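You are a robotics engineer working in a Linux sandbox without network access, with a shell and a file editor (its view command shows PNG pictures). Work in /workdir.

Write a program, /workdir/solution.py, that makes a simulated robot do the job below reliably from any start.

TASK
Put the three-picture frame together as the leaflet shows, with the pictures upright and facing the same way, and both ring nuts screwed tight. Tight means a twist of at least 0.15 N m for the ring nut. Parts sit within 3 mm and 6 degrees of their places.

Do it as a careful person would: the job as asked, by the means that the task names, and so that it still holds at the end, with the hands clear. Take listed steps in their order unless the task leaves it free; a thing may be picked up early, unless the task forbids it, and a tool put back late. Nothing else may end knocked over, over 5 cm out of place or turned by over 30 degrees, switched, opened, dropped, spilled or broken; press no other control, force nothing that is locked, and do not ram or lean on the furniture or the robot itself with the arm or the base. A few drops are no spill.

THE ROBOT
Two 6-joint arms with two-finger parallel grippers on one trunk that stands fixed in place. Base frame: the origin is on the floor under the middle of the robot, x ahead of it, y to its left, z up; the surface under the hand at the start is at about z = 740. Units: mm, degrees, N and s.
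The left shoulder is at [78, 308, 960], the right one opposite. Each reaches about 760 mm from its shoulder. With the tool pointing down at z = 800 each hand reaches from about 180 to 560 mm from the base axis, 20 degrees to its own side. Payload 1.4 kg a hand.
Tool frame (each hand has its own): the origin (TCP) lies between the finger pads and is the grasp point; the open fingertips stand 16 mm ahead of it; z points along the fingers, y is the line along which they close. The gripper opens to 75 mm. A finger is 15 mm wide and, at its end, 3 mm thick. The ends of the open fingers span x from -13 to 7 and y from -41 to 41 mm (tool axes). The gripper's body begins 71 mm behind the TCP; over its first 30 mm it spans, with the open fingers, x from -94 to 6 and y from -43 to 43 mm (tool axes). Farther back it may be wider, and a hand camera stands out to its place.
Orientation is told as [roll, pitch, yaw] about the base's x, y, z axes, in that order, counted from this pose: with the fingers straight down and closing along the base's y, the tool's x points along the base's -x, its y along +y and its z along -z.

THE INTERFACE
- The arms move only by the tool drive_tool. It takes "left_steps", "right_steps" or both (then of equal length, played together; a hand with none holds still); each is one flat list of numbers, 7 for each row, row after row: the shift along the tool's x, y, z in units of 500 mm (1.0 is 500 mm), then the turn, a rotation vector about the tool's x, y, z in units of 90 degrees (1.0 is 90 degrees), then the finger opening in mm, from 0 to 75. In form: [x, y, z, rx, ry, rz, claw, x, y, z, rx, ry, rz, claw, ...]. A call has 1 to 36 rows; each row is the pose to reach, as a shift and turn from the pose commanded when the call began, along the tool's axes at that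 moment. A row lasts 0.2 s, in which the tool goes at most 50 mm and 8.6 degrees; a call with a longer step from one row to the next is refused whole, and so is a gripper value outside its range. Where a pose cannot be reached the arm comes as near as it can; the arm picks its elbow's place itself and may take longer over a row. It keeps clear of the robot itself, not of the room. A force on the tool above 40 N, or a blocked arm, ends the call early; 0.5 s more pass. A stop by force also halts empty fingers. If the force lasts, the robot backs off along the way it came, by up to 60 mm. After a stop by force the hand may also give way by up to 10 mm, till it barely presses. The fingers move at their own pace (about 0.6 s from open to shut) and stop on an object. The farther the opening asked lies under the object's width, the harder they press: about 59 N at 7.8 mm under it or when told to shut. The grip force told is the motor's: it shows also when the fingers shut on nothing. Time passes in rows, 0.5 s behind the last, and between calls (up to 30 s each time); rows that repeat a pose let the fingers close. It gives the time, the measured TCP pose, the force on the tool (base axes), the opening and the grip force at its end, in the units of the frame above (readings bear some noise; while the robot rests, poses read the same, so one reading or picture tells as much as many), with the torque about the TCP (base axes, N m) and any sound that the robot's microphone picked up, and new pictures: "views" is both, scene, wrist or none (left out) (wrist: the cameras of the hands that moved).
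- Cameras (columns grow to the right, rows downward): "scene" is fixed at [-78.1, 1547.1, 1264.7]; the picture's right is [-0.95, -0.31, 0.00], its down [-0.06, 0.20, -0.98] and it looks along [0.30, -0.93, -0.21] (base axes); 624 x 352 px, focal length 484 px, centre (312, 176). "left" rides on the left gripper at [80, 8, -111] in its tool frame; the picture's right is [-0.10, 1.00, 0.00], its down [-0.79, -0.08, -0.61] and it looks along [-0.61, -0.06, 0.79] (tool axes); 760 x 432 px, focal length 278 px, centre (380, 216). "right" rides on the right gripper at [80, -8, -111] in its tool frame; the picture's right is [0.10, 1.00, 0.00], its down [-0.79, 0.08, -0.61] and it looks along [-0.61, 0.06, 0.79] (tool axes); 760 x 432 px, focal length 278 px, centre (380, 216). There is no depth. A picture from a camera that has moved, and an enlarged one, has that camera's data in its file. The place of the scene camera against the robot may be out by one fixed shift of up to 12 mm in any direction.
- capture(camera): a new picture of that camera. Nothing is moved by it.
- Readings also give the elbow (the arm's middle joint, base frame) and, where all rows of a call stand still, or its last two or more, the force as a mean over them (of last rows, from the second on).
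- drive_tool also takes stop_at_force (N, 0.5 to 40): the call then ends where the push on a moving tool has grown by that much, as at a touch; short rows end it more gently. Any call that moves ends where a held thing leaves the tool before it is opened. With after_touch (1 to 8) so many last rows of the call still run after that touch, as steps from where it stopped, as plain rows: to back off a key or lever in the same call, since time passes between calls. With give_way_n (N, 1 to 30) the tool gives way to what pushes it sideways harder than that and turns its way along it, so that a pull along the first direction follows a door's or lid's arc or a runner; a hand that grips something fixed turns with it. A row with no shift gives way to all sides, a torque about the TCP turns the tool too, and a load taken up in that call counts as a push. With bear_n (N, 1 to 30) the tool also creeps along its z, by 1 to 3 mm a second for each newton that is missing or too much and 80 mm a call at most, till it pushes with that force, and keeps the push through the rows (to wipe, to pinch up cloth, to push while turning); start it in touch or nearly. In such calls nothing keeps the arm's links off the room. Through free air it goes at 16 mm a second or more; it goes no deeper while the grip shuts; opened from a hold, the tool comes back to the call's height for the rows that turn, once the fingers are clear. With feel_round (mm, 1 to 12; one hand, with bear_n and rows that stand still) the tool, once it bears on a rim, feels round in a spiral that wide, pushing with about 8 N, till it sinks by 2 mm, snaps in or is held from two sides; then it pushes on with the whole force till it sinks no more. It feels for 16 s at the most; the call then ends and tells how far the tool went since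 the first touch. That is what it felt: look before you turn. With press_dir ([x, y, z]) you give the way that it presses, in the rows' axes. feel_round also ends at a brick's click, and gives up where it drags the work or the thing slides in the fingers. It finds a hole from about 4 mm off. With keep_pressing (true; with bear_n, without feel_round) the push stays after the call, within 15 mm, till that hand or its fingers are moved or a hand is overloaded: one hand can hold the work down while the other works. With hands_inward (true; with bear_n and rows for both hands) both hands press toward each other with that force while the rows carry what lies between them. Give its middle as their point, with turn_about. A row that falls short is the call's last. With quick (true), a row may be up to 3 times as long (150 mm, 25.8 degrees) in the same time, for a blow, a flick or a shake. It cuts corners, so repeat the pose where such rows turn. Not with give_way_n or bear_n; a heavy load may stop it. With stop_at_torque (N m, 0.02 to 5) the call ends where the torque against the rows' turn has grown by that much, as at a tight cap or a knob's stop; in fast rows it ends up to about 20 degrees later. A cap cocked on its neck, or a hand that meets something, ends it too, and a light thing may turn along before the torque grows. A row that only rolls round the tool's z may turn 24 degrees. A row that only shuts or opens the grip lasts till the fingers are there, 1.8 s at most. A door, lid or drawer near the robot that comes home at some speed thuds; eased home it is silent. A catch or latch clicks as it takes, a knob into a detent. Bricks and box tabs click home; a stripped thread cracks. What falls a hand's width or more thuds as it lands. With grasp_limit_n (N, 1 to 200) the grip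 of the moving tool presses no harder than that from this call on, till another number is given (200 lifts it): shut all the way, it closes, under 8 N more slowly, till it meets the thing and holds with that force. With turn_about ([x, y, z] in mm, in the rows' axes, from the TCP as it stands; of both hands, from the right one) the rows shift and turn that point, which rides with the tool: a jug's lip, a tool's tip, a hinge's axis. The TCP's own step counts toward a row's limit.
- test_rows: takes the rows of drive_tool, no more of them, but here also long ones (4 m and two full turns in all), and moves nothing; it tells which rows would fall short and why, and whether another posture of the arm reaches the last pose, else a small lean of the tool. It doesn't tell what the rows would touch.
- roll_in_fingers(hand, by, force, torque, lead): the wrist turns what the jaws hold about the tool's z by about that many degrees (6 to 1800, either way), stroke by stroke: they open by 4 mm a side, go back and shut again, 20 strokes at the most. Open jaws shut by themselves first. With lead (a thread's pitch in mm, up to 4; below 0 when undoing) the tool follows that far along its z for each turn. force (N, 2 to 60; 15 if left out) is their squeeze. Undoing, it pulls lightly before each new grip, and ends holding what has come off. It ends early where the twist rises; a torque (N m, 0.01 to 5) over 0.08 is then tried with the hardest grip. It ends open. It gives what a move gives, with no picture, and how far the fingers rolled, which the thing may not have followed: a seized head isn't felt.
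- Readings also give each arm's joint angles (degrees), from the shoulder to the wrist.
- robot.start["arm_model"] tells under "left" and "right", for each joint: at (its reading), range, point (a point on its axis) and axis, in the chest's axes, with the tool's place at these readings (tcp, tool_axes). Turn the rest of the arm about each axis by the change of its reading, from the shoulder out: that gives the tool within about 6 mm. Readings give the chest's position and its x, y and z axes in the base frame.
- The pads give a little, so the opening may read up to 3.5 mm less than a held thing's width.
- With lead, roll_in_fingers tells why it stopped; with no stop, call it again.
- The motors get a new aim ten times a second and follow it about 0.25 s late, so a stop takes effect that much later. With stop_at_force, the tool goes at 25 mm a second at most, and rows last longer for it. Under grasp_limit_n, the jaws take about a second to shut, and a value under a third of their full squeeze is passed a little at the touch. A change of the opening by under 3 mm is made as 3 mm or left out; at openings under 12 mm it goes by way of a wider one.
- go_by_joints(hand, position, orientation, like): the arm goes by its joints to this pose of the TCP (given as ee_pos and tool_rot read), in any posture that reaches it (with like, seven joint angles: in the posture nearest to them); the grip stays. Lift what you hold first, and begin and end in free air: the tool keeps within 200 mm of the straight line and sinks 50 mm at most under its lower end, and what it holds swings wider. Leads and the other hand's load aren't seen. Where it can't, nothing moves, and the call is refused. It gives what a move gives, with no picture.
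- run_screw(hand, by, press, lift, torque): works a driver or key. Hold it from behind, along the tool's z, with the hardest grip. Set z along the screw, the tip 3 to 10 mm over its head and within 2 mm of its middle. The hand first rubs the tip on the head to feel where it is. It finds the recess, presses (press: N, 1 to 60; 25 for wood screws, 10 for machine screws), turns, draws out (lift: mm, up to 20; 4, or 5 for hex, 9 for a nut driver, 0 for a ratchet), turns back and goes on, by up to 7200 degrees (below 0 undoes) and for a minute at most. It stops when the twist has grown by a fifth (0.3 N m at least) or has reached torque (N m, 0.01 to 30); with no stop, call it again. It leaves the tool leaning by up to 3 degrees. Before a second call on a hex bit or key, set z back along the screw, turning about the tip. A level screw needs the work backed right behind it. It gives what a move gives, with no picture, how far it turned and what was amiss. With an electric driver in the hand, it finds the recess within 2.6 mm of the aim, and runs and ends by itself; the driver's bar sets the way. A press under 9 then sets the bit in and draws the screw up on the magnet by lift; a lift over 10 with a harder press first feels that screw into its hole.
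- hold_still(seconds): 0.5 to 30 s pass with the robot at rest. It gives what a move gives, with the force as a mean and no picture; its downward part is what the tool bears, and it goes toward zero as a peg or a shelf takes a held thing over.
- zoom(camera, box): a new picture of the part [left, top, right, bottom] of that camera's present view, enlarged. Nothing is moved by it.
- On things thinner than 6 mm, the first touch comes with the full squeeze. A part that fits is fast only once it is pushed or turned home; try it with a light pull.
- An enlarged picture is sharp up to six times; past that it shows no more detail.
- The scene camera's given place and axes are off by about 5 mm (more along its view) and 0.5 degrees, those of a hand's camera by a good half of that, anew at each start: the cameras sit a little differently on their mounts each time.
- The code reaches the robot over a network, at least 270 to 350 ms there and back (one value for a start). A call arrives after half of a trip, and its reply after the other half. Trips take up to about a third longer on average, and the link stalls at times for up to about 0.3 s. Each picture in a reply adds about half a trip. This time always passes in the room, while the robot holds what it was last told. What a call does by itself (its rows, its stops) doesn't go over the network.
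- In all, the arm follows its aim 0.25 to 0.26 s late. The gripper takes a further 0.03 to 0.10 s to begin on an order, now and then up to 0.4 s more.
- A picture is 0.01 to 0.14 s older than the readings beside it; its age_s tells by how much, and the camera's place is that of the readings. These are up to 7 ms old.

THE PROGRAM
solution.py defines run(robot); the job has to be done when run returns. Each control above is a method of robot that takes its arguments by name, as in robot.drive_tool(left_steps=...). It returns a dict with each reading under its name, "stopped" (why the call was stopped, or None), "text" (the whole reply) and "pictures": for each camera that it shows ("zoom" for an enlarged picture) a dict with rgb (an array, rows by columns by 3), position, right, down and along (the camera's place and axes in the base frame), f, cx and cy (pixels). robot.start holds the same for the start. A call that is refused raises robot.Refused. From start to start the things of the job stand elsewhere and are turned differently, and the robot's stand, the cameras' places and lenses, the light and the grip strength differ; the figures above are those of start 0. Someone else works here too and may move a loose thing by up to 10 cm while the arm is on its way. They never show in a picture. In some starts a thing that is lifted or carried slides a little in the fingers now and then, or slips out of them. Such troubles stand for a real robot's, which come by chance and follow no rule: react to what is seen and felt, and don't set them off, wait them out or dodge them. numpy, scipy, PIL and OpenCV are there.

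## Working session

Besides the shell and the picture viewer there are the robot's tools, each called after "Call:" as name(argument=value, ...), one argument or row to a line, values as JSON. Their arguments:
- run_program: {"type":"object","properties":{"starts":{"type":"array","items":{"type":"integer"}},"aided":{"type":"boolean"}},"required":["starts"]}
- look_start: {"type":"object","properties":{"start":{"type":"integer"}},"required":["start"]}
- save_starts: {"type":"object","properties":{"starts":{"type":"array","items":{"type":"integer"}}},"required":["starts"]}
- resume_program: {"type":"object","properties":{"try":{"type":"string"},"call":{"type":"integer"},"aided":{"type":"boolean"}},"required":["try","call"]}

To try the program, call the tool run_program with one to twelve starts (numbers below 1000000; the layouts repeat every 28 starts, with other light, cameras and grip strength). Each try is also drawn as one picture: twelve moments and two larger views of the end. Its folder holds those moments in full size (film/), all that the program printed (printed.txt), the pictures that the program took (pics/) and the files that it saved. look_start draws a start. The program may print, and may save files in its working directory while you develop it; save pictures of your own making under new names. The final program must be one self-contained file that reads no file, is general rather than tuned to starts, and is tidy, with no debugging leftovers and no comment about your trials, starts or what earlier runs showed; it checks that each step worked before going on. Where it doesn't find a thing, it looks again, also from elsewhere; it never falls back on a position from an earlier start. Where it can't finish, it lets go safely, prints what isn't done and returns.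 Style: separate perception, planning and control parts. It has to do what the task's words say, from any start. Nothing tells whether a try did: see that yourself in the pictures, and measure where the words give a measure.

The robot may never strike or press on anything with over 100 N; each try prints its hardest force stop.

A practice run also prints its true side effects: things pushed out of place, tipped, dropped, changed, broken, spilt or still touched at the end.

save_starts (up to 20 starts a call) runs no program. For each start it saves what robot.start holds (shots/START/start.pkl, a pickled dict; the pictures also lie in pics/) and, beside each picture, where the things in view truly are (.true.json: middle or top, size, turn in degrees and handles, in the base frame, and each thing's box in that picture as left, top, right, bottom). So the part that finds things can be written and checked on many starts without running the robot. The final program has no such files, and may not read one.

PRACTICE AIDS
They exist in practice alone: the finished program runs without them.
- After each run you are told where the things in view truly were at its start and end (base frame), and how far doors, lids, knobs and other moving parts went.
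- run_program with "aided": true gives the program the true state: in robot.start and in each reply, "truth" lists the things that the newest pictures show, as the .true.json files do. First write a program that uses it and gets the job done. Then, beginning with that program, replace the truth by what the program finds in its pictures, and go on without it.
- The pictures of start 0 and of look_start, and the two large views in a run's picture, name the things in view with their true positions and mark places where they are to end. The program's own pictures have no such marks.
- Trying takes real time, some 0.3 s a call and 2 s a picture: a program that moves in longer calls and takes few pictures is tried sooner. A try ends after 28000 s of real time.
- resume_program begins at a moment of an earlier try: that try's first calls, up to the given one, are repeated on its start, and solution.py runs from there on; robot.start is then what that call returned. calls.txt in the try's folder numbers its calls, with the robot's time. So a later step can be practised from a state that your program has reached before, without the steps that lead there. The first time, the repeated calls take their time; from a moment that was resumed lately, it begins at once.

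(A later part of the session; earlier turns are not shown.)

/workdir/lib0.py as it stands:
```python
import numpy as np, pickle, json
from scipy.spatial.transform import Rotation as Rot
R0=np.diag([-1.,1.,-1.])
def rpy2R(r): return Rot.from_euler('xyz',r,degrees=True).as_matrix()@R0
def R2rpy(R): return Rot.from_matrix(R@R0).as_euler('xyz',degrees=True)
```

View /workdir/runs/003_start8/film.png

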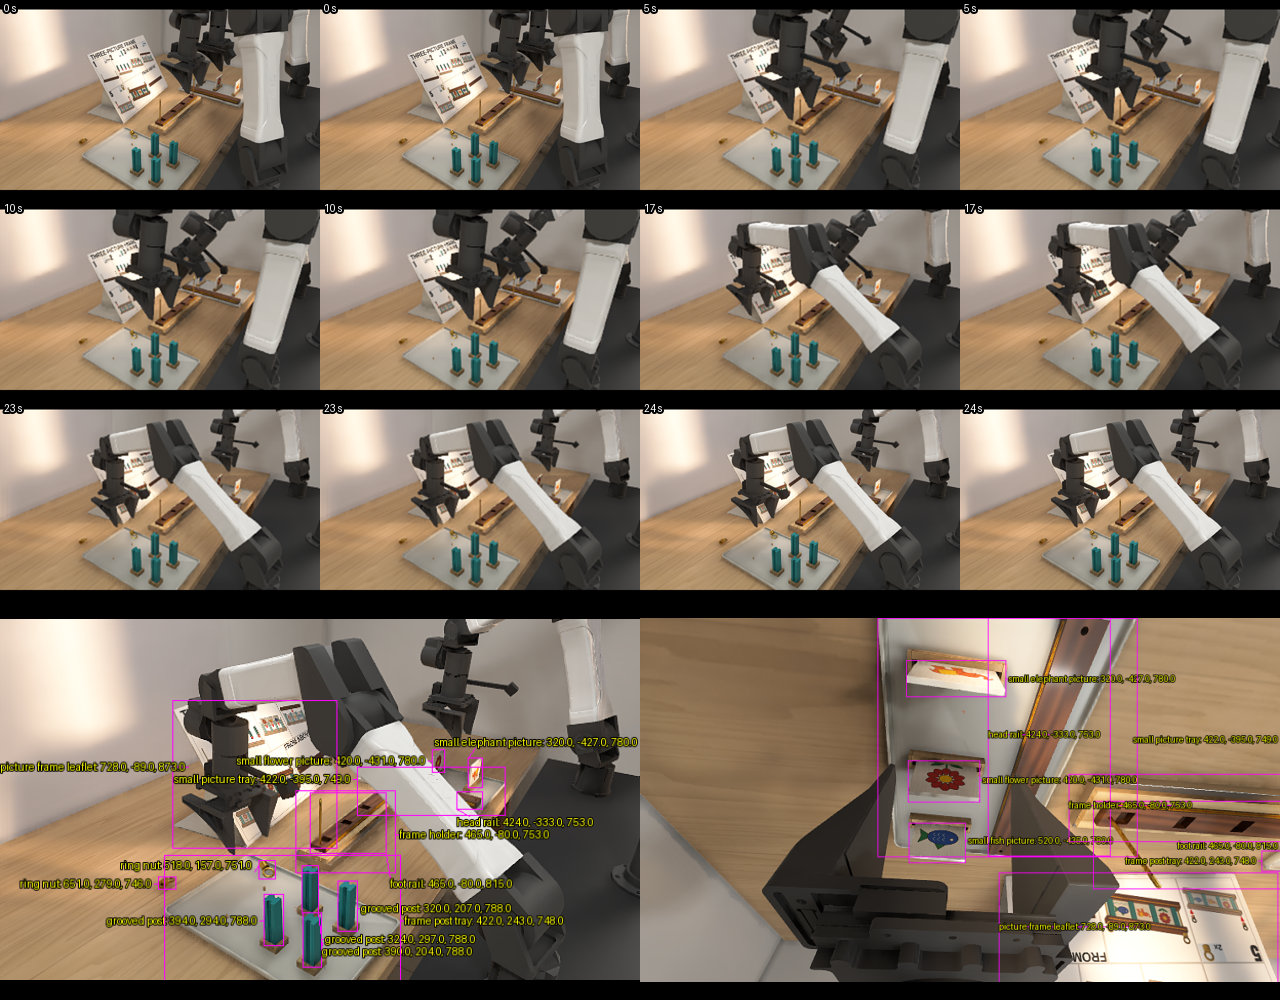

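```bash
cd /workdir; cat > mont.py <<'EOF'
import sys
from PIL import Image, ImageDraw
def mont(files,out,cols=2,rot=False,scale=1):
    ims=[Image.open(f).convert('RGB') for f in files]
    if rot: ims=[i.rotate(180) for i in ims]
    if scale!=1: ims=[i.resize((int(i.width*scale),int(i.height*scale)),Image.LANCZOS) for i in ims]
    W=max(i.width for i in ims); H=max(i.height for i in ims)
    m=Image.new('RGB',(W*cols,H*((len(ims)+cols-1)//cols)))
    d=ImageDraw.Draw(m)
    for k,im in enumerate(ims):
        m.paste(im,((k%cols)*W,(k//cols)*H)); d.text(((k%cols)*W+3,(k//cols)*H+3),files[k].split('/')[-1],fill=(255,0,255))
    m.save(out)
if __name__=='__main__':
    a=sys.argv[1:]
    rot='-r' in a
    if rot: a.remove('-r')
    cols=2; scale=1
    if '-c' in a:
        i=a.index('-c'); cols=int(a[i+1]); del a[i:i+2]
    if '-s' in a:
        i=a.index('-s'); scale=float(a[i+1]); del a[i:i+2]
    mont(a[1:],a[0],cols,rot,scale)
EOF
P=runs/003_start8/pics; python3 mont.py -r view/a.png $P/001_right.png $P/002_zoom.png $P/005_right.png $P/006_zoom.png $P/007_zoom.png $P/008_right.png; cat $P/002_zoom.json $P/007_zoom.json; python3 -c "
from PIL import Image
for f in ['002','006','007','013']: print(Image.open('$P/'+f+'_zoom.png').size)"
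```

```text
{"position": [308.6, -107.8, 1069.3], "right": [-0.0823, 0.996, -0.0342], "down": [0.4592, 0.0684, 0.8857], "along": [0.8845, 0.0572, -0.463], "f": 555.2, "cx": 380.0, "cy": 432.0, "age_s": 0.051}{"position": [400.3, -85.4, 1017.1], "right": [-0.0921, 0.9955, 0.0231], "down": [0.6576, 0.0434, 0.7521], "along": [0.7477, 0.0844, -0.6587], "f": 1317.9, "cx": 380.0, "cy": 835.5, "age_s": 0.033}(760, 432)
(760, 432)
(760, 432)
(760, 432)
```

View /workdir/view/a.png

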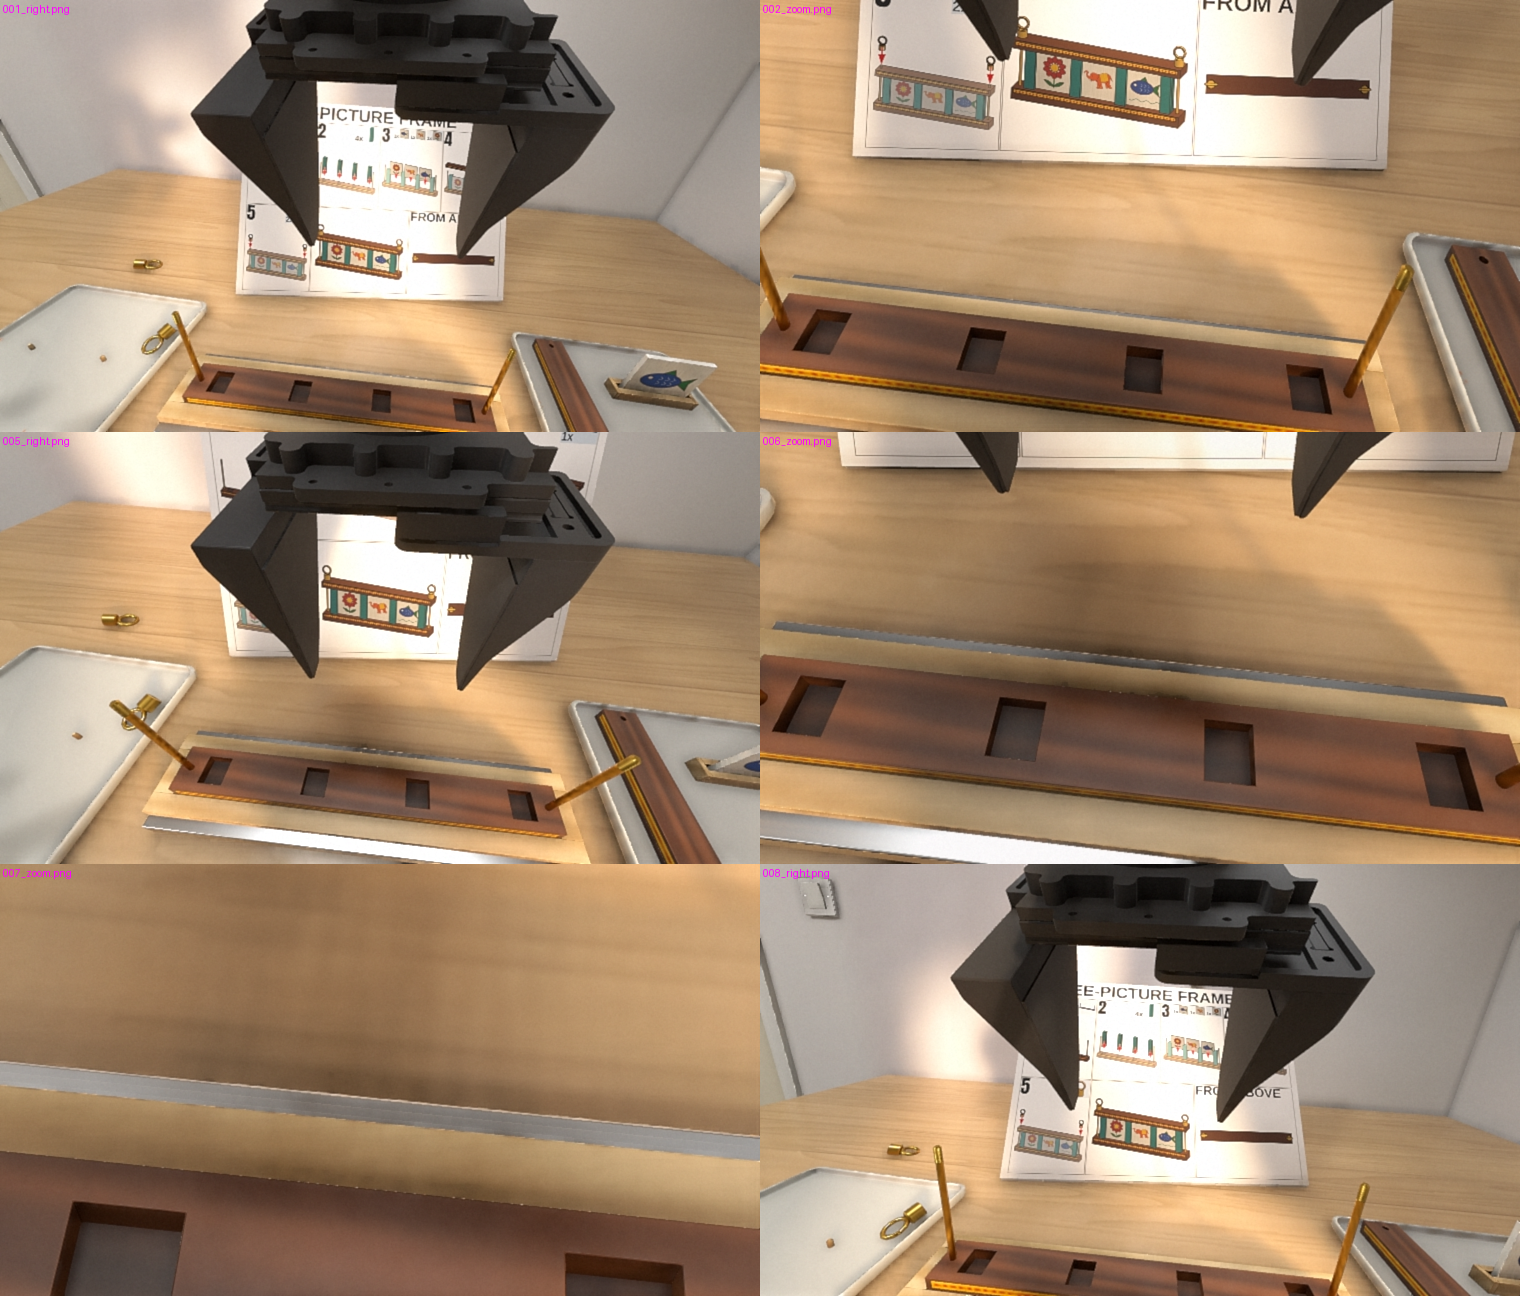

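```bash
cd /workdir; P=runs/003_start8/pics; python3 mont.py -r view/a.png $P/011_left.png $P/012_zoom.png $P/013_zoom.png $P/014_left.png $P/016_zoom.png $P/017_right.png $P/018_right.png $P/020_zoom.png; cat runs/003_start8/printed.txt | tail -5
```

```text
right cmd [425. -80. 900.] [0, -30, 0] got [414.6, -83.7, 914.2] [0.4, -35.2, 0.1] [3.9, 2.2, 1.1] None 10.4
left cmd [392. 243. 900.] [0, 0, 0] got [388.2, 246.9, 901.0] [0.3, 0.3, -0.2] [-4.4, 0.4, -1.0] None 13.3
left cmd [552. 193. 850.] [0, 0, 0] got [519.6, 205.4, 859.8] [0.4, 0.8, -0.2] [-3.8, 0.1, 0.7] None 16.6
right cmd [ 422. -395.  950.] [0, 0, 0] got [402.4, -398.7, 962.4] [-0.2, -5.7, -0.3] [-4.7, 1.8, -2.3] None 20.9
right cmd [ 372. -425.  880.] [0, 0, 0] got [361.2, -429.4, 884.8] [0.1, -4.8, -0.3] [4.4, -1.0, 0.8] None 22.9
```

View /workdir/view/a.png

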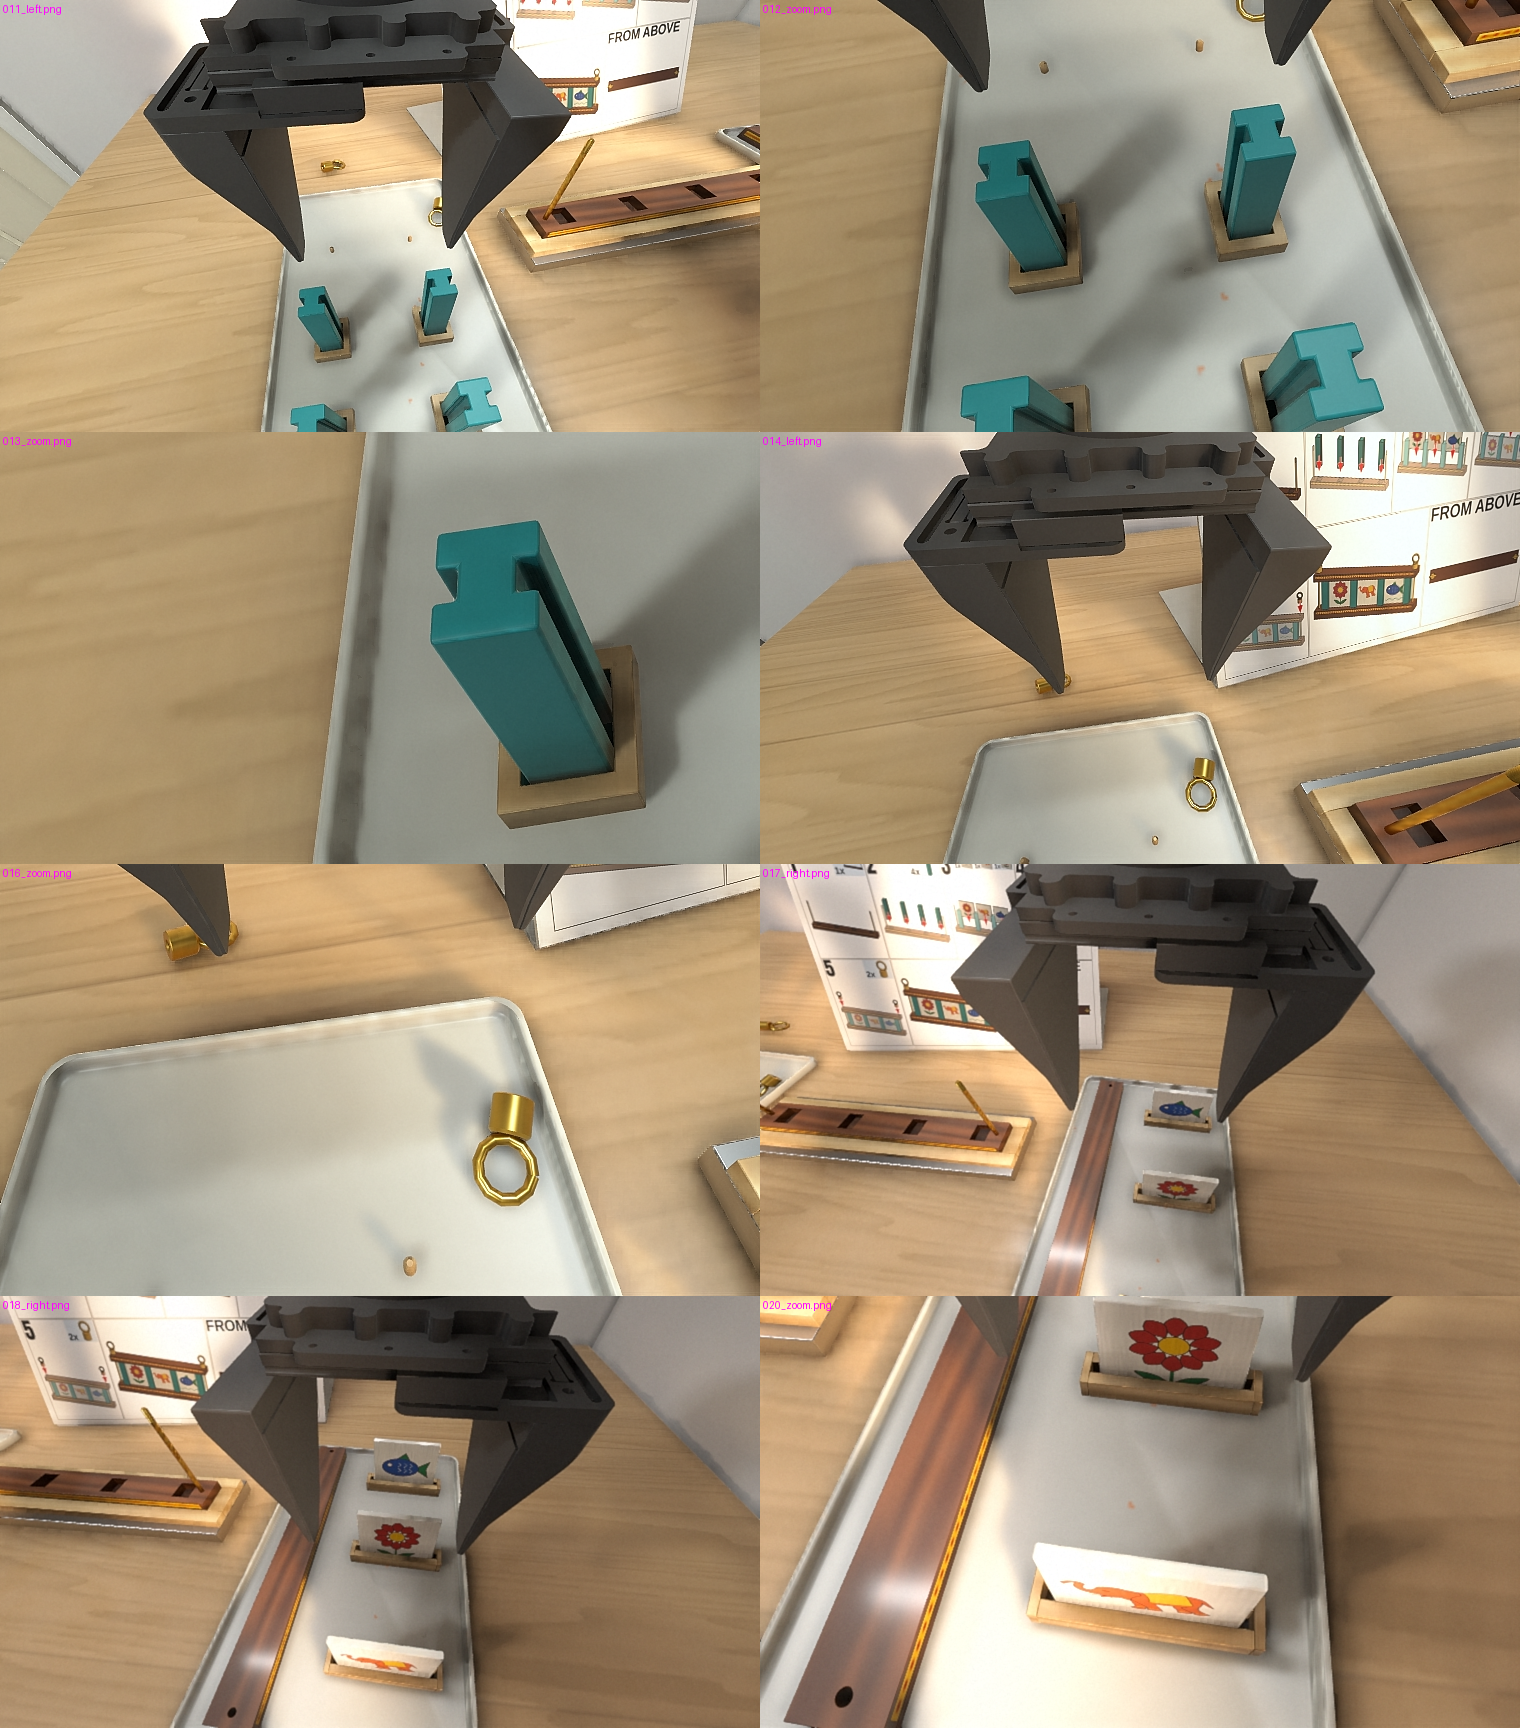

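```bash
cd /workdir; cat > k0.py <<'EOF'
import numpy as np, pickle
from scipy.spatial.transform import Rotation as Rot
from lib0 import *
np.set_printoptions(precision=2,suppress=True,linewidth=200)
def fk(m,q):
    R=np.eye(3); t=np.zeros(3); pts=[];axs=[]
    for a0,p,ax,qi in zip(m['at'],m['point'],m['axis'],q):
        ax=np.array(ax,float); p=np.array(p,float)
        pts.append(R@p+t); axs.append(R@ax)
        if not ax.any(): continue
        Ri=Rot.from_rotvec(ax/np.linalg.norm(ax)*np.radians(qi-a0)).as_matrix()
        t=R@(p-Ri@p)+t; R=R@Ri
    return R@np.array(m['tcp'])+t, R@np.array(m['tool_axes']).T, np.array(pts),np.array(axs)
S=[pickle.load(open(f'shots/{s}/start.pkl','rb')) for s in range(20)]
for side in ['left','right']:
    for s in [0,1,8]:
        m=S[s]['arm_model'][side]
        p,R,pts,axs=fk(m,[0,0,0,90,90,90,0])
        print(side,s,p,R2rpy(R)); print(np.hstack([pts,axs]))
    m=S[0]['arm_model'][side]
    for s in range(0,20,3):
        p,R,_,_=fk(m,S[s]['arm_model'][side]['at'])
        print(p+S[s]['chest position']-S[s][side+'_ee_pos'],R2rpy(R)-S[s][side+'_tool_rot'])
EOF
python3 k0.py
```

```text
left 0 [280.94 299.99  83.68] [-0. -0.  0.]
[[ 60.   300.   -40.9    0.     0.    -1.  ]
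 [ 80.   300.01   0.     0.     1.     0.  ]
 [ 80.   300.01   0.     0.     0.     0.  ]
 [ 80.05 299.99 263.98   0.     1.     0.  ]
 [325.02 299.91 323.97   0.     1.     0.  ]
 [364.45 300.   250.01   1.    -0.    -0.  ]
 [325.02 299.94 214.67   0.     0.     1.  ]]
left 1 [281.01 300.07  83.63] [0.   0.01 0.01]
[[ 60.   300.   -40.9    0.     0.    -1.  ]
 [ 80.   299.99  -0.    -0.     1.     0.  ]
 [ 80.   299.99  -0.     0.     0.     0.  ]
 [ 80.06 299.98 263.97  -0.     1.     0.  ]
 [325.02 299.96 323.95  -0.     1.    -0.  ]
 [364.5  299.98 249.92   1.     0.    -0.  ]
 [324.98 300.04 214.64   0.    -0.     1.  ]]
left 8 [280.98 300.    83.69] [-0.  0. -0.]
[[ 60.   300.   -40.9    0.     0.    -1.  ]
 [ 80.   299.96  -0.     0.     1.     0.  ]
 [ 80.   299.96  -0.     0.     0.     0.  ]
 [ 79.96 299.98 264.02   0.     1.    -0.  ]
 [325.   299.94 323.96   0.     1.    -0.  ]
 [364.55 300.01 250.     1.    -0.    -0.  ]
 [325.05 300.01 214.66   0.     0.     1.  ]]
[-0.1  0.2  0. ] [ 0.05 -0.04 -0.03]
[ 0.1  -0.28 -0.06] [ 0.02 -0.04 -0.01]
[-0.1  -0.13 -0.13] [ 0.03 -0.05 -0.01]
[ 0.11 -0.14  0.1 ] [ 0.03 -0.02  0.  ]
[ 0.38 -0.3  -0.21] [ 0.03 -0.04 -0.04]
[-0.03 -0.01 -0.14] [0.01 0.   0.04]
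[ 0.19 -0.2   0.09] [ 0.01 -0.02 -0.02]
right 0 [ 280.99 -300.04   83.69] [0. 0. 0.]
[[  60.   -300.    -40.9     0.      0.      1.  ]
 [  80.04 -299.98    0.      0.      1.      0.  ]
 [  80.04 -299.98    0.      0.      0.      0.  ]
 [  80.04 -300.02  263.96    0.      1.      0.  ]
 [ 325.06 -300.02  323.93    0.      1.     -0.  ]
 [ 364.49 -300.02  250.     -1.      0.      0.  ]
 [ 325.01 -299.99  214.62   -0.      0.     -1.  ]]
right 1 [ 281.09 -299.98   83.65] [-0.   -0.   -0.01]
[[  60.   -300.    -40.9     0.      0.      1.  ]
 [  80.01 -299.99    0.     -0.      1.      0.  ]
 [  80.01 -299.99    0.      0.      0.      0.  ]
 [  79.98 -299.96  263.96   -0.      1.      0.  ]
 [ 324.99 -299.97  323.97   -0.      1.     -0.  ]
 [ 364.47 -299.99  250.05   -1.     -0.     -0.  ]
 [ 325.04 -299.99  214.67    0.      0.     -1.  ]]
right 8 [ 281.02 -300.06   83.65] [-0.  0. -0.]
[[  60.   -300.    -40.9     0.      0.      1.  ]
 [  80.01 -300.02   -0.     -0.      1.      0.  ]
 [  80.01 -300.02   -0.      0.      0.      0.  ]
 [  80.04 -299.99  264.     -0.      1.     -0.  ]
 [ 324.99 -299.92  323.98   -0.      1.     -0.  ]
 [ 364.51 -299.98  250.04   -1.      0.      0.  ]
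 [ 325.03 -300.06  214.66   -0.     -0.     -1.  ]]
[-0.2  0.3 -0.1] [-0.02 -0.02 -0.05]
[-0.16 -0.16  0.07] [-0.   -0.02 -0.01]
[-0.14  0.12 -0.02] [0.04 0.02 0.03]
[-0.14 -0.01 -0.07] [ 0.01  0.04 -0.  ]
[ 0.03 -0.11 -0.25] [-0.03  0.02 -0.02]
[-0.01 -0.22  0.12] [-0.01 -0.04 -0.03]
[-0.06 -0.19  0.22] [-0.01 -0.01 -0.04]
```

```bash
mkdir -p /workdir/dev && cd /workdir && cat > dev/kin.py <<'EOF'
import numpy as np
from scipy.spatial.transform import Rotation as Rot
R0=np.diag([-1.,1.,-1.])
def rpy2R(r): return Rot.from_euler('xyz',r,degrees=True).as_matrix()@R0
def R2rpy(R): return Rot.from_matrix(R@R0).as_euler('xyz',degrees=True)
def rx(a): c,s=np.cos(np.radians(a)),np.sin(np.radians(a)); return np.array([[1,0,0],[0,c,-s],[0,s,c]])
def ry(a): c,s=np.cos(np.radians(a)),np.sin(np.radians(a)); return np.array([[c,0,s],[0,1,0],[-s,0,c]])
def rz(a): c,s=np.cos(np.radians(a)),np.sin(np.radians(a)); return np.array([[c,-s,0],[s,c,0],[0,0,1]])
BASE={'left':np.array([60.,300,960]),'right':np.array([60.,-300,960])}
SGN={'left':-1,'right':1}
def fk(side,q):
    s=SGN[side]; q1,q2,q4,q5,q6,q7=q
    A=rz(s*q1); p=BASE[side]+A@[20,0,0]
    A=A@ry(q2); p=p+A@[0,0,264]
    A=A@ry(q4-90); p=p+A@[245,0,60]
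    A=A@ry(q5-90); p=p+A@[0,0,-74]
    A=A@rx(-s*(q6-90))@rz(-s*q7); p=p+A@[-44,0,-166.3]
    return p,A@R0
def ik(side,p,R):
    s=SGN[side]; A=R@R0
    w=np.asarray(p,float)-A@[-44,0,-166.3]-BASE[side]
    az=np.degrees(np.arctan2(w[1],w[0]))
    B=rz(-az)@A
    th=np.degrees(np.arctan2(B[0,2],B[2,2])); a=np.degrees(np.arcsin(-B[1,2])); b=np.degrees(np.arctan2(B[1,0],B[1,1]))
    v=np.array([np.hypot(w[0],w[1])-20,0,w[2]])-ry(th)@[0,0,-74]
    d=np.hypot(v[0],v[2]); l2=np.hypot(245,60)
    c=(d*d-264**2-l2**2)/(2*264*l2)
    if abs(c)>1: return None
    e=np.arccos(c); q2=np.degrees(np.arctan2(v[0],v[2])-np.arctan2(l2*np.sin(e),264+l2*np.cos(e)))
    q4=np.degrees(e+np.arctan2(60,245))
    return np.array([s*az,q2,q4,th+180-q2-q4,90-s*a,-s*b])
if __name__=='__main__':
    import pickle
    np.set_printoptions(precision=2,suppress=True)
    for k in range(0,20,5):
        S=pickle.load(open(f'shots/{k}/start.pkl','rb'))
        for side in BASE:
            q=np.delete(S['arm_model'][side]['at'],2)
            p,R=fk(side,q)
            print(p-S[side+'_ee_pos'],R2rpy(R)-S[side+'_tool_rot'],ik(side,S[side+'_ee_pos'],rpy2R(S[side+'_tool_rot']))-q)
    p,R=fk('right',[30.3, 21.0, 75.2, 61.9, 101.9, 28.4]); print(p,R2rpy(R),ik('right',p,R))
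    p,R=fk('left',[30.3, 21.0, 75.2, 61.9, 121.9, 78.4]); print(p,R2rpy(R),ik('left',p,R))
EOF
python3 dev/kin.py
cat > dev/e1.py <<'EOF'
import pickle
np.set_printoptions(precision=2,suppress=True,linewidth=200)
LOG=[]
class Arm:
    def __init__(s,robot,side):
        s.r=robot; s.side=side
        s.p=np.array(robot.start[side+'_ee_pos']); s.R=rpy2R(robot.start[side+'_tool_rot']); s.g=75
    def path(s,poses,tag='',**kw):
        rows=[]
        for p,R in poses:
            rows+=list(s.R.T@(p-s.p)/500)+list(Rot.from_matrix(s.R.T@R).as_rotvec(degrees=True)/90)+[s.g]
        o=s.r.drive_tool(**{s.side+'_steps':[float(x) for x in rows]},**kw)
        s.p,s.R=poses[-1]
        s.rep(o,tag)
        return o
    def rep(s,o,tag):
        pm=np.array(o[s.side+'_ee_pos']); Rm=rpy2R(o[s.side+'_tool_rot'])
        qc=ik(s.side,s.p,s.R); qm=ik(s.side,pm,Rm)
        print(tag,s.side[0],'t',o['time'],'cmd',s.p,'err',pm-s.p,'dq',qm-qc,'F',o[s.side+'_force'],o['stopped'])
        LOG.append((tag,s.side,s.p,s.R,{k:v for k,v in o.items() if k!='pictures'}))
    def go(s,p,R,tag='',step=25,**kw):
        p=np.array(p,float)
        rv=Rot.from_matrix(s.R.T@R).as_rotvec()
        n=int(max(1,np.ceil(np.linalg.norm(p-s.p)/step),np.ceil(np.degrees(np.linalg.norm(rv))/7)))
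        return s.path([(s.p+(p-s.p)*i/n,s.R@Rot.from_rotvec(rv*i/n).as_matrix()) for i in range(1,n+1)],tag,**kw)
    def dither(s,amp,n=10,tag='dith'):
        q=ik(s.side,s.p,s.R)
        poses=[fk(s.side,q+np.array(amp)*(1-i/n)*(-1)**i) for i in range(n+1)]
        return s.path(poses,tag)
def run(robot):
    R=Arm(robot,'right')
    O=rpy2R([0,-25,0])
    c=np.array([450,-150,900.])
    R.go(c,O,'go')
    for i in range(3): R.rep(robot.hold_still(seconds=1),'hold')
    for ax in range(3):
        e=np.eye(3)[ax]
        for k in [2,4,6,8,10,12,10,8,6,4,2,0,-2,-4,-6,0]:
            R.go(c+k*e,O,f'ax{ax}')
    for amp in [0.5,1,2]:
        R.go(c+[20,20,20],O,'off'); R.go(c,O,'back'); R.dither([amp]*6,tag=f'dith{amp}')
        R.go(c-[20,20,20],O,'off'); R.go(c,O,'back'); R.dither([amp]*6,tag=f'dith{amp}')
    o=robot.go_by_joints(hand='right',position=[450,-150,900],orientation=[0,-25,0]); R.rep(o,'gbj'); print(o['text'])
    o=robot.test_rows(right_steps=[0,0,0.8,0,0,0,75]); print(o)
    pickle.dump(LOG,open('log.pkl','wb'))
EOF
sed '/^if __name__/,$d' dev/kin.py > solution.py; cat dev/e1.py >> solution.py
```

```text
[-0.06  0.01  0.02] [ 0.05 -0.04 -0.04] [-0.01  0.07 -0.06  0.06 -0.03  0.02]
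[-0.18  0.14 -0.09] [-0.03 -0.03 -0.05] [-0.04  0.06 -0.08  0.05 -0.03 -0.09]
[-0.02 -0.04  0.02] [-0.    0.04 -0.03] [-0.02 -0.02  0.02 -0.03 -0.02  0.01]
[ 0.14 -0.11  0.13] [-0.03 -0.05 -0.03] [ 0.01  0.02  0.02  0.02 -0.   -0.02]
[ 0.03 -0.15 -0.08] [ 0.01  0.01 -0.05] [-0.03 -0.04  0.03 -0.01 -0.01  0.02]
[-0.03 -0.12 -0.06] [ 0.05 -0.04 -0.03] [ 0.02  0.09 -0.12  0.09  0.01 -0.01]
[-0.1   0.09 -0.12] [0.02 0.01 0.03] [ 0.02  0.01 -0.04  0.04 -0.02 -0.01]
[-0.1  -0.09  0.13] [-0.02 -0.04 -0.03] [ 0.03  0.05 -0.01  0.01  0.   -0.  ]
[ 428.43 -100.71 1001.57] [  0.57 -24.78  -0.54] [ 30.3  21.   75.2  61.9 101.9  28.4]
[ 470.26  119.66 1015.57] [-18.71 -33.73  60.15] [ 30.3  21.   75.2  61.9 121.9  78.4]
```

Call:
run_program(
  starts=[8],
)

```text
start 8: the program crashed; ended at 83 s after 67 calls; force stops 0; side effects: none; picture: runs/004_start8/film.png
truly, at the start (base frame, mm): grooved post middle [324.0, 297.0, 788.0], turned -92.0 degrees; grooved post middle [320.0, 207.0, 788.0], turned -92.0 degrees; grooved post middle [394.0, 294.0, 788.0], turned -92.0 degrees; grooved post middle [390.0, 204.0, 788.0], turned -92.0 degrees; small flower picture middle [420.0, -431.0, 780.0], turned -92.0 degrees; small elephant picture middle [320.0, -427.0, 780.0], turned -92.0 degrees; small fish picture middle [520.0, -435.0, 780.0], turned -92.0 degrees; head rail middle [424.0, -333.0, 753.0], turned -2.0 degrees; ring nut middle [518.0, 157.0, 751.0], turned -115.0 degrees; ring nut middle [651.0, 279.0, 746.0], turned 24.0 degrees; foot rail middle [465.0, -80.0, 815.0], turned -90.0 degrees; frame holder middle [465.0, -80.0, 753.0], turned -90.0 degrees; frame post tray middle [422.0, 243.0, 748.0], turned -92.0 degrees; small picture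 tray middle [422.0, -395.0, 749.0], turned -92.0 degrees; picture frame leaflet middle [728.0, -89.0, 873.0], turned -84.0 degrees
truly, at the end (base frame, mm): grooved post middle [324.0, 297.0, 788.0], turned -92.0 degrees; grooved post middle [320.0, 207.0, 788.0], turned -92.0 degrees; grooved post middle [394.0, 294.0, 788.0], turned -92.0 degrees; grooved post middle [390.0, 204.0, 788.0], turned -92.0 degrees; small flower picture middle [420.0, -431.0, 780.0], turned -92.0 degrees; small elephant picture middle [320.0, -427.0, 780.0], turned -92.0 degrees; small fish picture middle [520.0, -435.0, 780.0], turned -92.0 degrees; head rail middle [424.0, -333.0, 753.0], turned -2.0 degrees; ring nut middle [518.0, 157.0, 751.0], turned -115.0 degrees; ring nut middle [651.0, 279.0, 746.0], turned 24.0 degrees; foot rail middle [465.0, -80.0, 815.0], turned -90.0 degrees; frame holder middle [465.0, -80.0, 753.0], turned -90.0 degrees; picture frame leaflet middle [728.0, -89.0, 873.0], turned -84.0 degrees; small picture tray middle [422.0, -395.0, 749.0], turned -92.0 degrees; frame post tray middle [422.0, 243.0, 748.0], turned -92.0 degrees
rr [ 0.6  2.5 -3. ] dq [ 0.32  0.96 -0.77  0.4   0.11  0.11] F [3.7, 1.8, 1.2] None
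dith0.5 r t 63.0 cmd [ 450. -150.  900.] err [-0.9  0.1 -2.9] dq [0.07 0.36 0.07 0.01 0.03 0.04] F [0.0, 0.4, -1.1] None
off r t 64.3 cmd [ 430. -170.  880.] err [-0.1  1.5 -2.3] dq [ 0.28  0.73 -0.56  0.46  0.27  0.44] F [4.2, 2.6, 0.3] None
back r t 65.5 cmd [ 450. -150.  900.] err [-0.8 -1.4  1.4] dq [-0.21 -0.67  0.7  -0.45 -0.26 -0.26] F [-5.4, -3.2, -1.0] None
dith0.5 r t 68.5 cmd [ 450. -150.  900.] err [-0.8 -0.5  0.9] dq [-0.05 -0.18  0.02  0.23 -0.09 -0.12] F [-1.9, -1.5, -0.7] None
off r t 69.8 cmd [ 470. -130.  920.] err [-1.7 -1.7  2.4] dq [-0.23 -0.8   0.67 -0.14 -0.41 -0.43] F [-4.2, -2.9, -0.3] None
back r t 71.1 cmd [ 450. -150.  900.] err [ 0.3  1.9 -2.5] dq [ 0.23  0.98 -0.97  0.78  0.08  0.25] F [5.1, 2.3, 0.7] None
dith1 r t 74.1 cmd [ 450. -150.  900.] err [-1.6 -0.2 -2.9] dq [ 0.02  0.34  0.07  0.19 -0.13 -0.16] F [-0.5, -0.5, -1.0] None
off r t 75.3 cmd [ 430. -170.  880.] err [-0.1  1.2 -2.2] dq [ 0.17  0.73 -0.6   0.54  0.06  0.25] F [3.4, 2.8, -0.4] None
back r t 76.6 cmd [ 450. -150.  900.] err [-0.9 -1.4  2.1] dq [-0.27 -0.7   0.55 -0.24 -0.45 -0.4 ] F [-4.5, -1.9, -2.1] None
dith1 r t 79.6 cmd [ 450. -150.  900.] err [-1.3 -0.6 -1.3] dq [-0.03  0.02  0.21  0.06 -0.1  -0.17] F [3.0, 1.1, 0.9] None
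off r t 80.8 cmd [ 470. -130.  920.] err [-1.3 -1.5  2. ] dq [-0.24 -1.    1.12 -0.75 -0.45 -0.41] F [-4.8, -2.6, -2.3] None
back r t 82.1 cmd [ 450. -150.  900.] err [-0.1  0.8 -2.6] dq [ 0.11  0.64 -0.42  0.34  0.05  0.19] F [4.6, 2.6, 0.5] None
Traceback (most recent call last):
  File "solution.py", line 72, in run
    R.go(c+[20,20,20],O,'off'); R.go(c,O,'back'); R.dither([amp]*6,tag=f'dith{amp}')
                                                  ~~~~~~~~^^^^^^^^^^^^^^^^^^^^^^^^^^
  File "solution.py", line 60, in dither
    return s.path(poses,tag)
           ~~~~~~^^^^^^^^^^^
  File "solution.py", line 43, in path
    o=s.r.drive_tool(**{s.side+'_steps':[float(x) for x in rows]},**kw)
Refused: row 2 steps farther than a row can; nothing moved
```

```bash
cd /workdir; head -58 runs/004_start8/printed.txt | cut -c1-170
```

```text
go r t 2.1 cmd [ 450. -150.  900.] err [-1.   3.9  6.8] dq [ 0.36 -0.87 -0.24  0.41 -0.38  0.31] F [-2.5, -0.6, 0.8] None
hold r t 3.9 cmd [ 450. -150.  900.] err [-1.   3.8  6.7] dq [ 0.35 -0.87 -0.21  0.39 -0.39  0.29] F [-0.2, 0.3, 0.8] None
hold r t 5.8 cmd [ 450. -150.  900.] err [-1.1  3.7  6.6] dq [ 0.34 -0.9  -0.15  0.35 -0.39  0.29] F [-0.5, 1.5, 1.3] None
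hold r t 7.6 cmd [ 450. -150.  900.] err [-1.1  3.6  6.5] dq [ 0.33 -0.9  -0.13  0.33 -0.4   0.27] F [0.2, 0.6, 1.8] None
ax0 r t 8.6 cmd [ 452. -150.  900.] err [-3.2  3.   3.3] dq [ 0.41 -0.79  0.36  0.21 -0.27  0.34] F [-2.0, -0.6, -0.3] None
ax0 r t 9.7 cmd [ 454. -150.  900.] err [-4.5  1.6  0. ] dq [ 0.29 -0.61  0.8   0.02 -0.31  0.21] F [-4.1, -0.3, -1.0] None
ax0 r t 10.7 cmd [ 456. -150.  900.] err [-4.2  1.1  1. ] dq [ 0.24 -0.81  0.89 -0.08 -0.26  0.13] F [-5.6, -2.5, -1.3] None
ax0 r t 11.7 cmd [ 458. -150.  900.] err [-2.6  1.8  1.6] dq [ 0.26 -0.72  0.71 -0.28 -0.2   0.19] F [-5.3, -2.3, -1.7] None
ax0 r t 12.8 cmd [ 460. -150.  900.] err [-2.2  1.9  1. ] dq [ 0.25 -0.6   0.69 -0.38 -0.21  0.18] F [-3.9, -2.2, -0.1] None
ax0 r t 13.8 cmd [ 462. -150.  900.] err [-2.4  1.3  1.2] dq [ 0.2  -0.78  0.93 -0.54 -0.19  0.11] F [-3.8, -1.5, -1.6] None
ax0 r t 14.9 cmd [ 460. -150.  900.] err [-0.4  1.4  1.4] dq [ 0.11 -0.39  0.31 -0.32 -0.19  0.13] F [-3.7, -1.3, -1.3] None
ax0 r t 16.0 cmd [ 458. -150.  900.] err [1.5 1.7 1.5] dq [ 0.04 -0.   -0.26 -0.16 -0.26 -0.03] F [1.2, 0.2, 0.6] None
ax0 r t 17.0 cmd [ 456. -150.  900.] err [ 1.9  1.6 -0.3] dq [-0.01  0.42 -0.51 -0.03 -0.33 -0.12] F [3.3, 1.3, 1.5] None
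ax0 r t 18.0 cmd [ 454. -150.  900.] err [ 1.7  1.6 -2.2] dq [ 0.02  0.77 -0.64  0.09 -0.27 -0.13] F [3.0, 3.0, 0.6] None
ax0 r t 19.1 cmd [ 452. -150.  900.] err [ 0.5  0.7 -3.7] dq [-0.07  0.88 -0.52  0.26 -0.39 -0.24] F [3.6, 1.5, 0.6] None
ax0 r t 20.1 cmd [ 450. -150.  900.] err [ 0.3  0.2 -3.2] dq [-0.09  0.79 -0.52  0.35 -0.34 -0.35] F [3.7, 1.3, 0.3] None
ax0 r t 21.1 cmd [ 448. -150.  900.] err [ 0.5 -0.3 -2.9] dq [-0.19  0.84 -0.68  0.54 -0.42 -0.42] F [3.5, 1.0, 0.7] None
ax0 r t 22.2 cmd [ 446. -150.  900.] err [ 0.5 -0.1 -3.4] dq [-0.16  0.89 -0.62  0.44 -0.41 -0.4 ] F [3.2, 0.7, 1.4] None
ax0 r t 23.2 cmd [ 444. -150.  900.] err [ 0.9 -0.7 -3.1] dq [-0.26  0.81 -0.55  0.32 -0.45 -0.6 ] F [6.3, 2.8, 0.5] None
ax0 r t 24.2 cmd [ 450. -150.  900.] err [-3.3 -0.7 -1.4] dq [-0.   -0.34  0.72 -0.06 -0.3  -0.31] F [-2.9, -2.0, -1.2] None
ax1 r t 25.3 cmd [ 450. -148.  900.] err [-1.5 -1.3  0.3] dq [-0.21 -0.43  0.53 -0.15 -0.42 -0.47] F [-3.2, -2.5, -0.3] None
ax1 r t 26.3 cmd [ 450. -146.  900.] err [-1.5 -1.6  0.9] dq [-0.21 -0.64  0.73 -0.33 -0.35 -0.51] F [-3.3, -1.6, -0.2] None
ax1 r t 27.4 cmd [ 450. -144.  900.] err [-0.7 -1.   1.2] dq [-0.2  -0.56  0.58 -0.39 -0.41 -0.51] F [-4.7, -2.0, -1.6] None
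ax1 r t 28.4 cmd [ 450. -142.  900.] err [-1.2 -1.4  1.4] dq [-0.2  -0.78  0.87 -0.56 -0.37 -0.54] F [-3.1, -1.9, -0.9] None
ax1 r t 29.4 cmd [ 450. -140.  900.] err [-0.6 -1.   1.4] dq [-0.21 -0.57  0.55 -0.37 -0.45 -0.62] F [-4.1, -2.8, -0.4] None
ax1 r t 30.5 cmd [ 450. -138.  900.] err [-0.9 -1.4  1.7] dq [-0.22 -0.75  0.75 -0.48 -0.37 -0.55] F [-3.0, -1.8, -0.3] None
ax1 r t 31.5 cmd [ 450. -140.  900.] err [-0.6  0.1  1.8] dq [-0.04 -0.56  0.46 -0.35 -0.3  -0.38] F [-1.1, -1.3, 0.0] None
ax1 r t 32.5 cmd [ 450. -142.  900.] err [-0.3  1.1  2. ] dq [ 0.09 -0.41  0.2  -0.2  -0.21 -0.17] F [0.2, 0.0, -0.5] None
ax1 r t 33.6 cmd [ 450. -144.  900.] err [0.2 2.2 2. ] dq [ 0.21 -0.21 -0.09 -0.08 -0.13  0.04] F [-0.4, 0.4, -0.6] None
ax1 r t 34.6 cmd [ 450. -146.  900.] err [0.4 3.1 2. ] dq [ 0.33 -0.09 -0.27  0.01 -0.04  0.24] F [0.5, 1.5, 1.0] None
ax1 r t 35.7 cmd [ 450. -148.  900.] err [0.7 2.6 1.5] dq [ 0.31  0.09 -0.44  0.16  0.1   0.25] F [1.7, 2.4, 1.4] None
ax1 r t 36.7 cmd [ 450. -150.  900.] err [0.2 2.5 0. ] dq [ 0.36  0.28 -0.4   0.2   0.2   0.25] F [2.4, 3.0, 0.5] None
ax1 r t 37.8 cmd [ 450. -152.  900.] err [ 0.3  1.2 -1.2] dq [ 0.22  0.47 -0.44  0.28  0.26  0.16] F [1.9, 1.1, -0.4] None
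ax1 r t 38.8 cmd [ 450. -154.  900.] err [ 0.   0.7 -2.6] dq [ 0.2   0.56 -0.26  0.14  0.31  0.16] F [3.2, 2.7, 0.2] None
ax1 r t 39.8 cmd [ 450. -156.  900.] err [ 0.2  1.2 -2.7] dq [ 0.28  0.75 -0.53  0.36  0.4   0.25] F [3.6, 2.8, -0.4] None
ax1 r t 40.9 cmd [ 450. -150.  900.] err [-0.5 -2.5 -2.6] dq [-0.24  0.25  0.16  0.03  0.02 -0.42] F [0.9, -0.5, 0.1] None
ax2 r t 41.9 cmd [ 450. -150.  902.] err [-0.7 -2.5 -4.4] dq [-0.23  0.32  0.49 -0.37  0.03 -0.41] F [0.0, -0.6, -1.7] None
ax2 r t 42.9 cmd [ 450. -150.  904.] err [-1.9 -2.8 -6.5] dq [-0.17  0.47  0.7  -0.36  0.13 -0.3 ] F [-0.8, -0.5, -2.2] None
ax2 r t 44.0 cmd [ 450. -150.  906.] err [-1.7 -2.8 -7.4] dq [-0.19  0.54  0.8  -0.56  0.09 -0.41] F [-1.7, -1.3, -2.4] None
ax2 r t 45.1 cmd [ 450. -150.  908.] err [-2.4 -2.9 -8.8] dq [-0.16  0.66  0.93 -0.56  0.12 -0.35] F [-2.9, -1.3, -2.4] None
ax2 r t 46.1 cmd [ 450. -150.  910.] err [-1.4 -2.5 -8.7] dq [-0.17  0.68  0.91 -0.8   0.1  -0.39] F [0.0, -1.0, -1.6] None
ax2 r t 47.1 cmd [ 450. -150.  912.] err [-2.  -2.5 -8.6] dq [-0.15  0.62  0.94 -0.68  0.07 -0.36] F [-0.5, -1.6, -2.0] None
ax2 r t 48.2 cmd [ 450. -150.  910.] err [-1.9 -2.5 -6.5] dq [-0.16  0.54  0.58 -0.22  0.07 -0.36] F [-0.3, -0.8, -1.4] None
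ax2 r t 49.2 cmd [ 450. -150.  908.] err [-1.8 -2.5 -4.6] dq [-0.16  0.46  0.24  0.19  0.06 -0.37] F [1.1, 0.0, 0.1] None
ax2 r t 50.2 cmd [ 450. -150.  906.] err [-1.  -2.2 -2.5] dq [-0.16  0.27  0.09  0.21  0.08 -0.41] F [1.6, 0.9, 0.0] None
ax2 r t 51.3 cmd [ 450. -150.  904.] err [ 0.3 -1.3 -0.2] dq [-0.09  0.22 -0.31  0.37  0.15 -0.31] F [2.4, 1.0, 0.3] None
ax2 r t 52.3 cmd [ 450. -150.  902.] err [ 0.9 -1.1  0.6] dq [-0.1   0.12 -0.31  0.24  0.12 -0.36] F [2.9, 0.6, 1.8] None
ax2 r t 53.3 cmd [ 450. -150.  900.] err [ 0.6 -0.9  1.7] dq [-0.06  0.01 -0.43  0.46  0.14 -0.32] F [1.5, 0.4, 1.6] None
ax2 r t 54.4 cmd [ 450. -150.  898.] err [ 0.8 -1.   2.2] dq [-0.11 -0.1  -0.36  0.37  0.06 -0.38] F [2.1, 0.4, 0.4] None
ax2 r t 55.4 cmd [ 450. -150.  896.] err [ 1.4 -0.6  3. ] dq [-0.09 -0.18 -0.38  0.25  0.04 -0.41] F [-0.5, -0.6, 0.6] None
ax2 r t 56.5 cmd [ 450. -150.  894.] err [ 2.2 -1.3  4. ] dq [-0.24 -0.24 -0.51  0.31  0.   -0.38] F [1.0, 0.3, 1.7] None
ax2 r t 57.5 cmd [ 450. -150.  900.] err [-0.3 -1.8 -1.8] dq [-0.15  0.04  0.33 -0.25  0.07 -0.38] F [-1.6, -1.7, -0.9] None
off r t 58.8 cmd [ 470. -130.  920.] err [-0.3 -1.2  1.6] dq [-0.22 -0.62  0.63 -0.49 -0.37 -0.55] F [-5.4, -3.4, -1.9] None
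back r t 60.0 cmd [ 450. -150.  900.] err [ 0.6  2.5 -3. ] dq [ 0.32  0.96 -0.77  0.4   0.11  0.11] F [3.7, 1.8, 1.2] None
dith0.5 r t 63.0 cmd [ 450. -150.  900.] err [-0.9  0.1 -2.9] dq [0.07 0.36 0.07 0.01 0.03 0.04] F [0.0, 0.4, -1.1] None
off r t 64.3 cmd [ 430. -170.  880.] err [-0.1  1.5 -2.3] dq [ 0.28  0.73 -0.56  0.46  0.27  0.44] F [4.2, 2.6, 0.3] None
back r t 65.5 cmd [ 450. -150.  900.] err [-0.8 -1.4  1.4] dq [-0.21 -0.67  0.7  -0.45 -0.26 -0.26] F [-5.4, -3.2, -1.0] None
dith0.5 r t 68.5 cmd [ 450. -150.  900.] err [-0.8 -0.5  0.9] dq [-0.05 -0.18  0.02  0.23 -0.09 -0.12] F [-1.9, -1.5, -0.7] None
```

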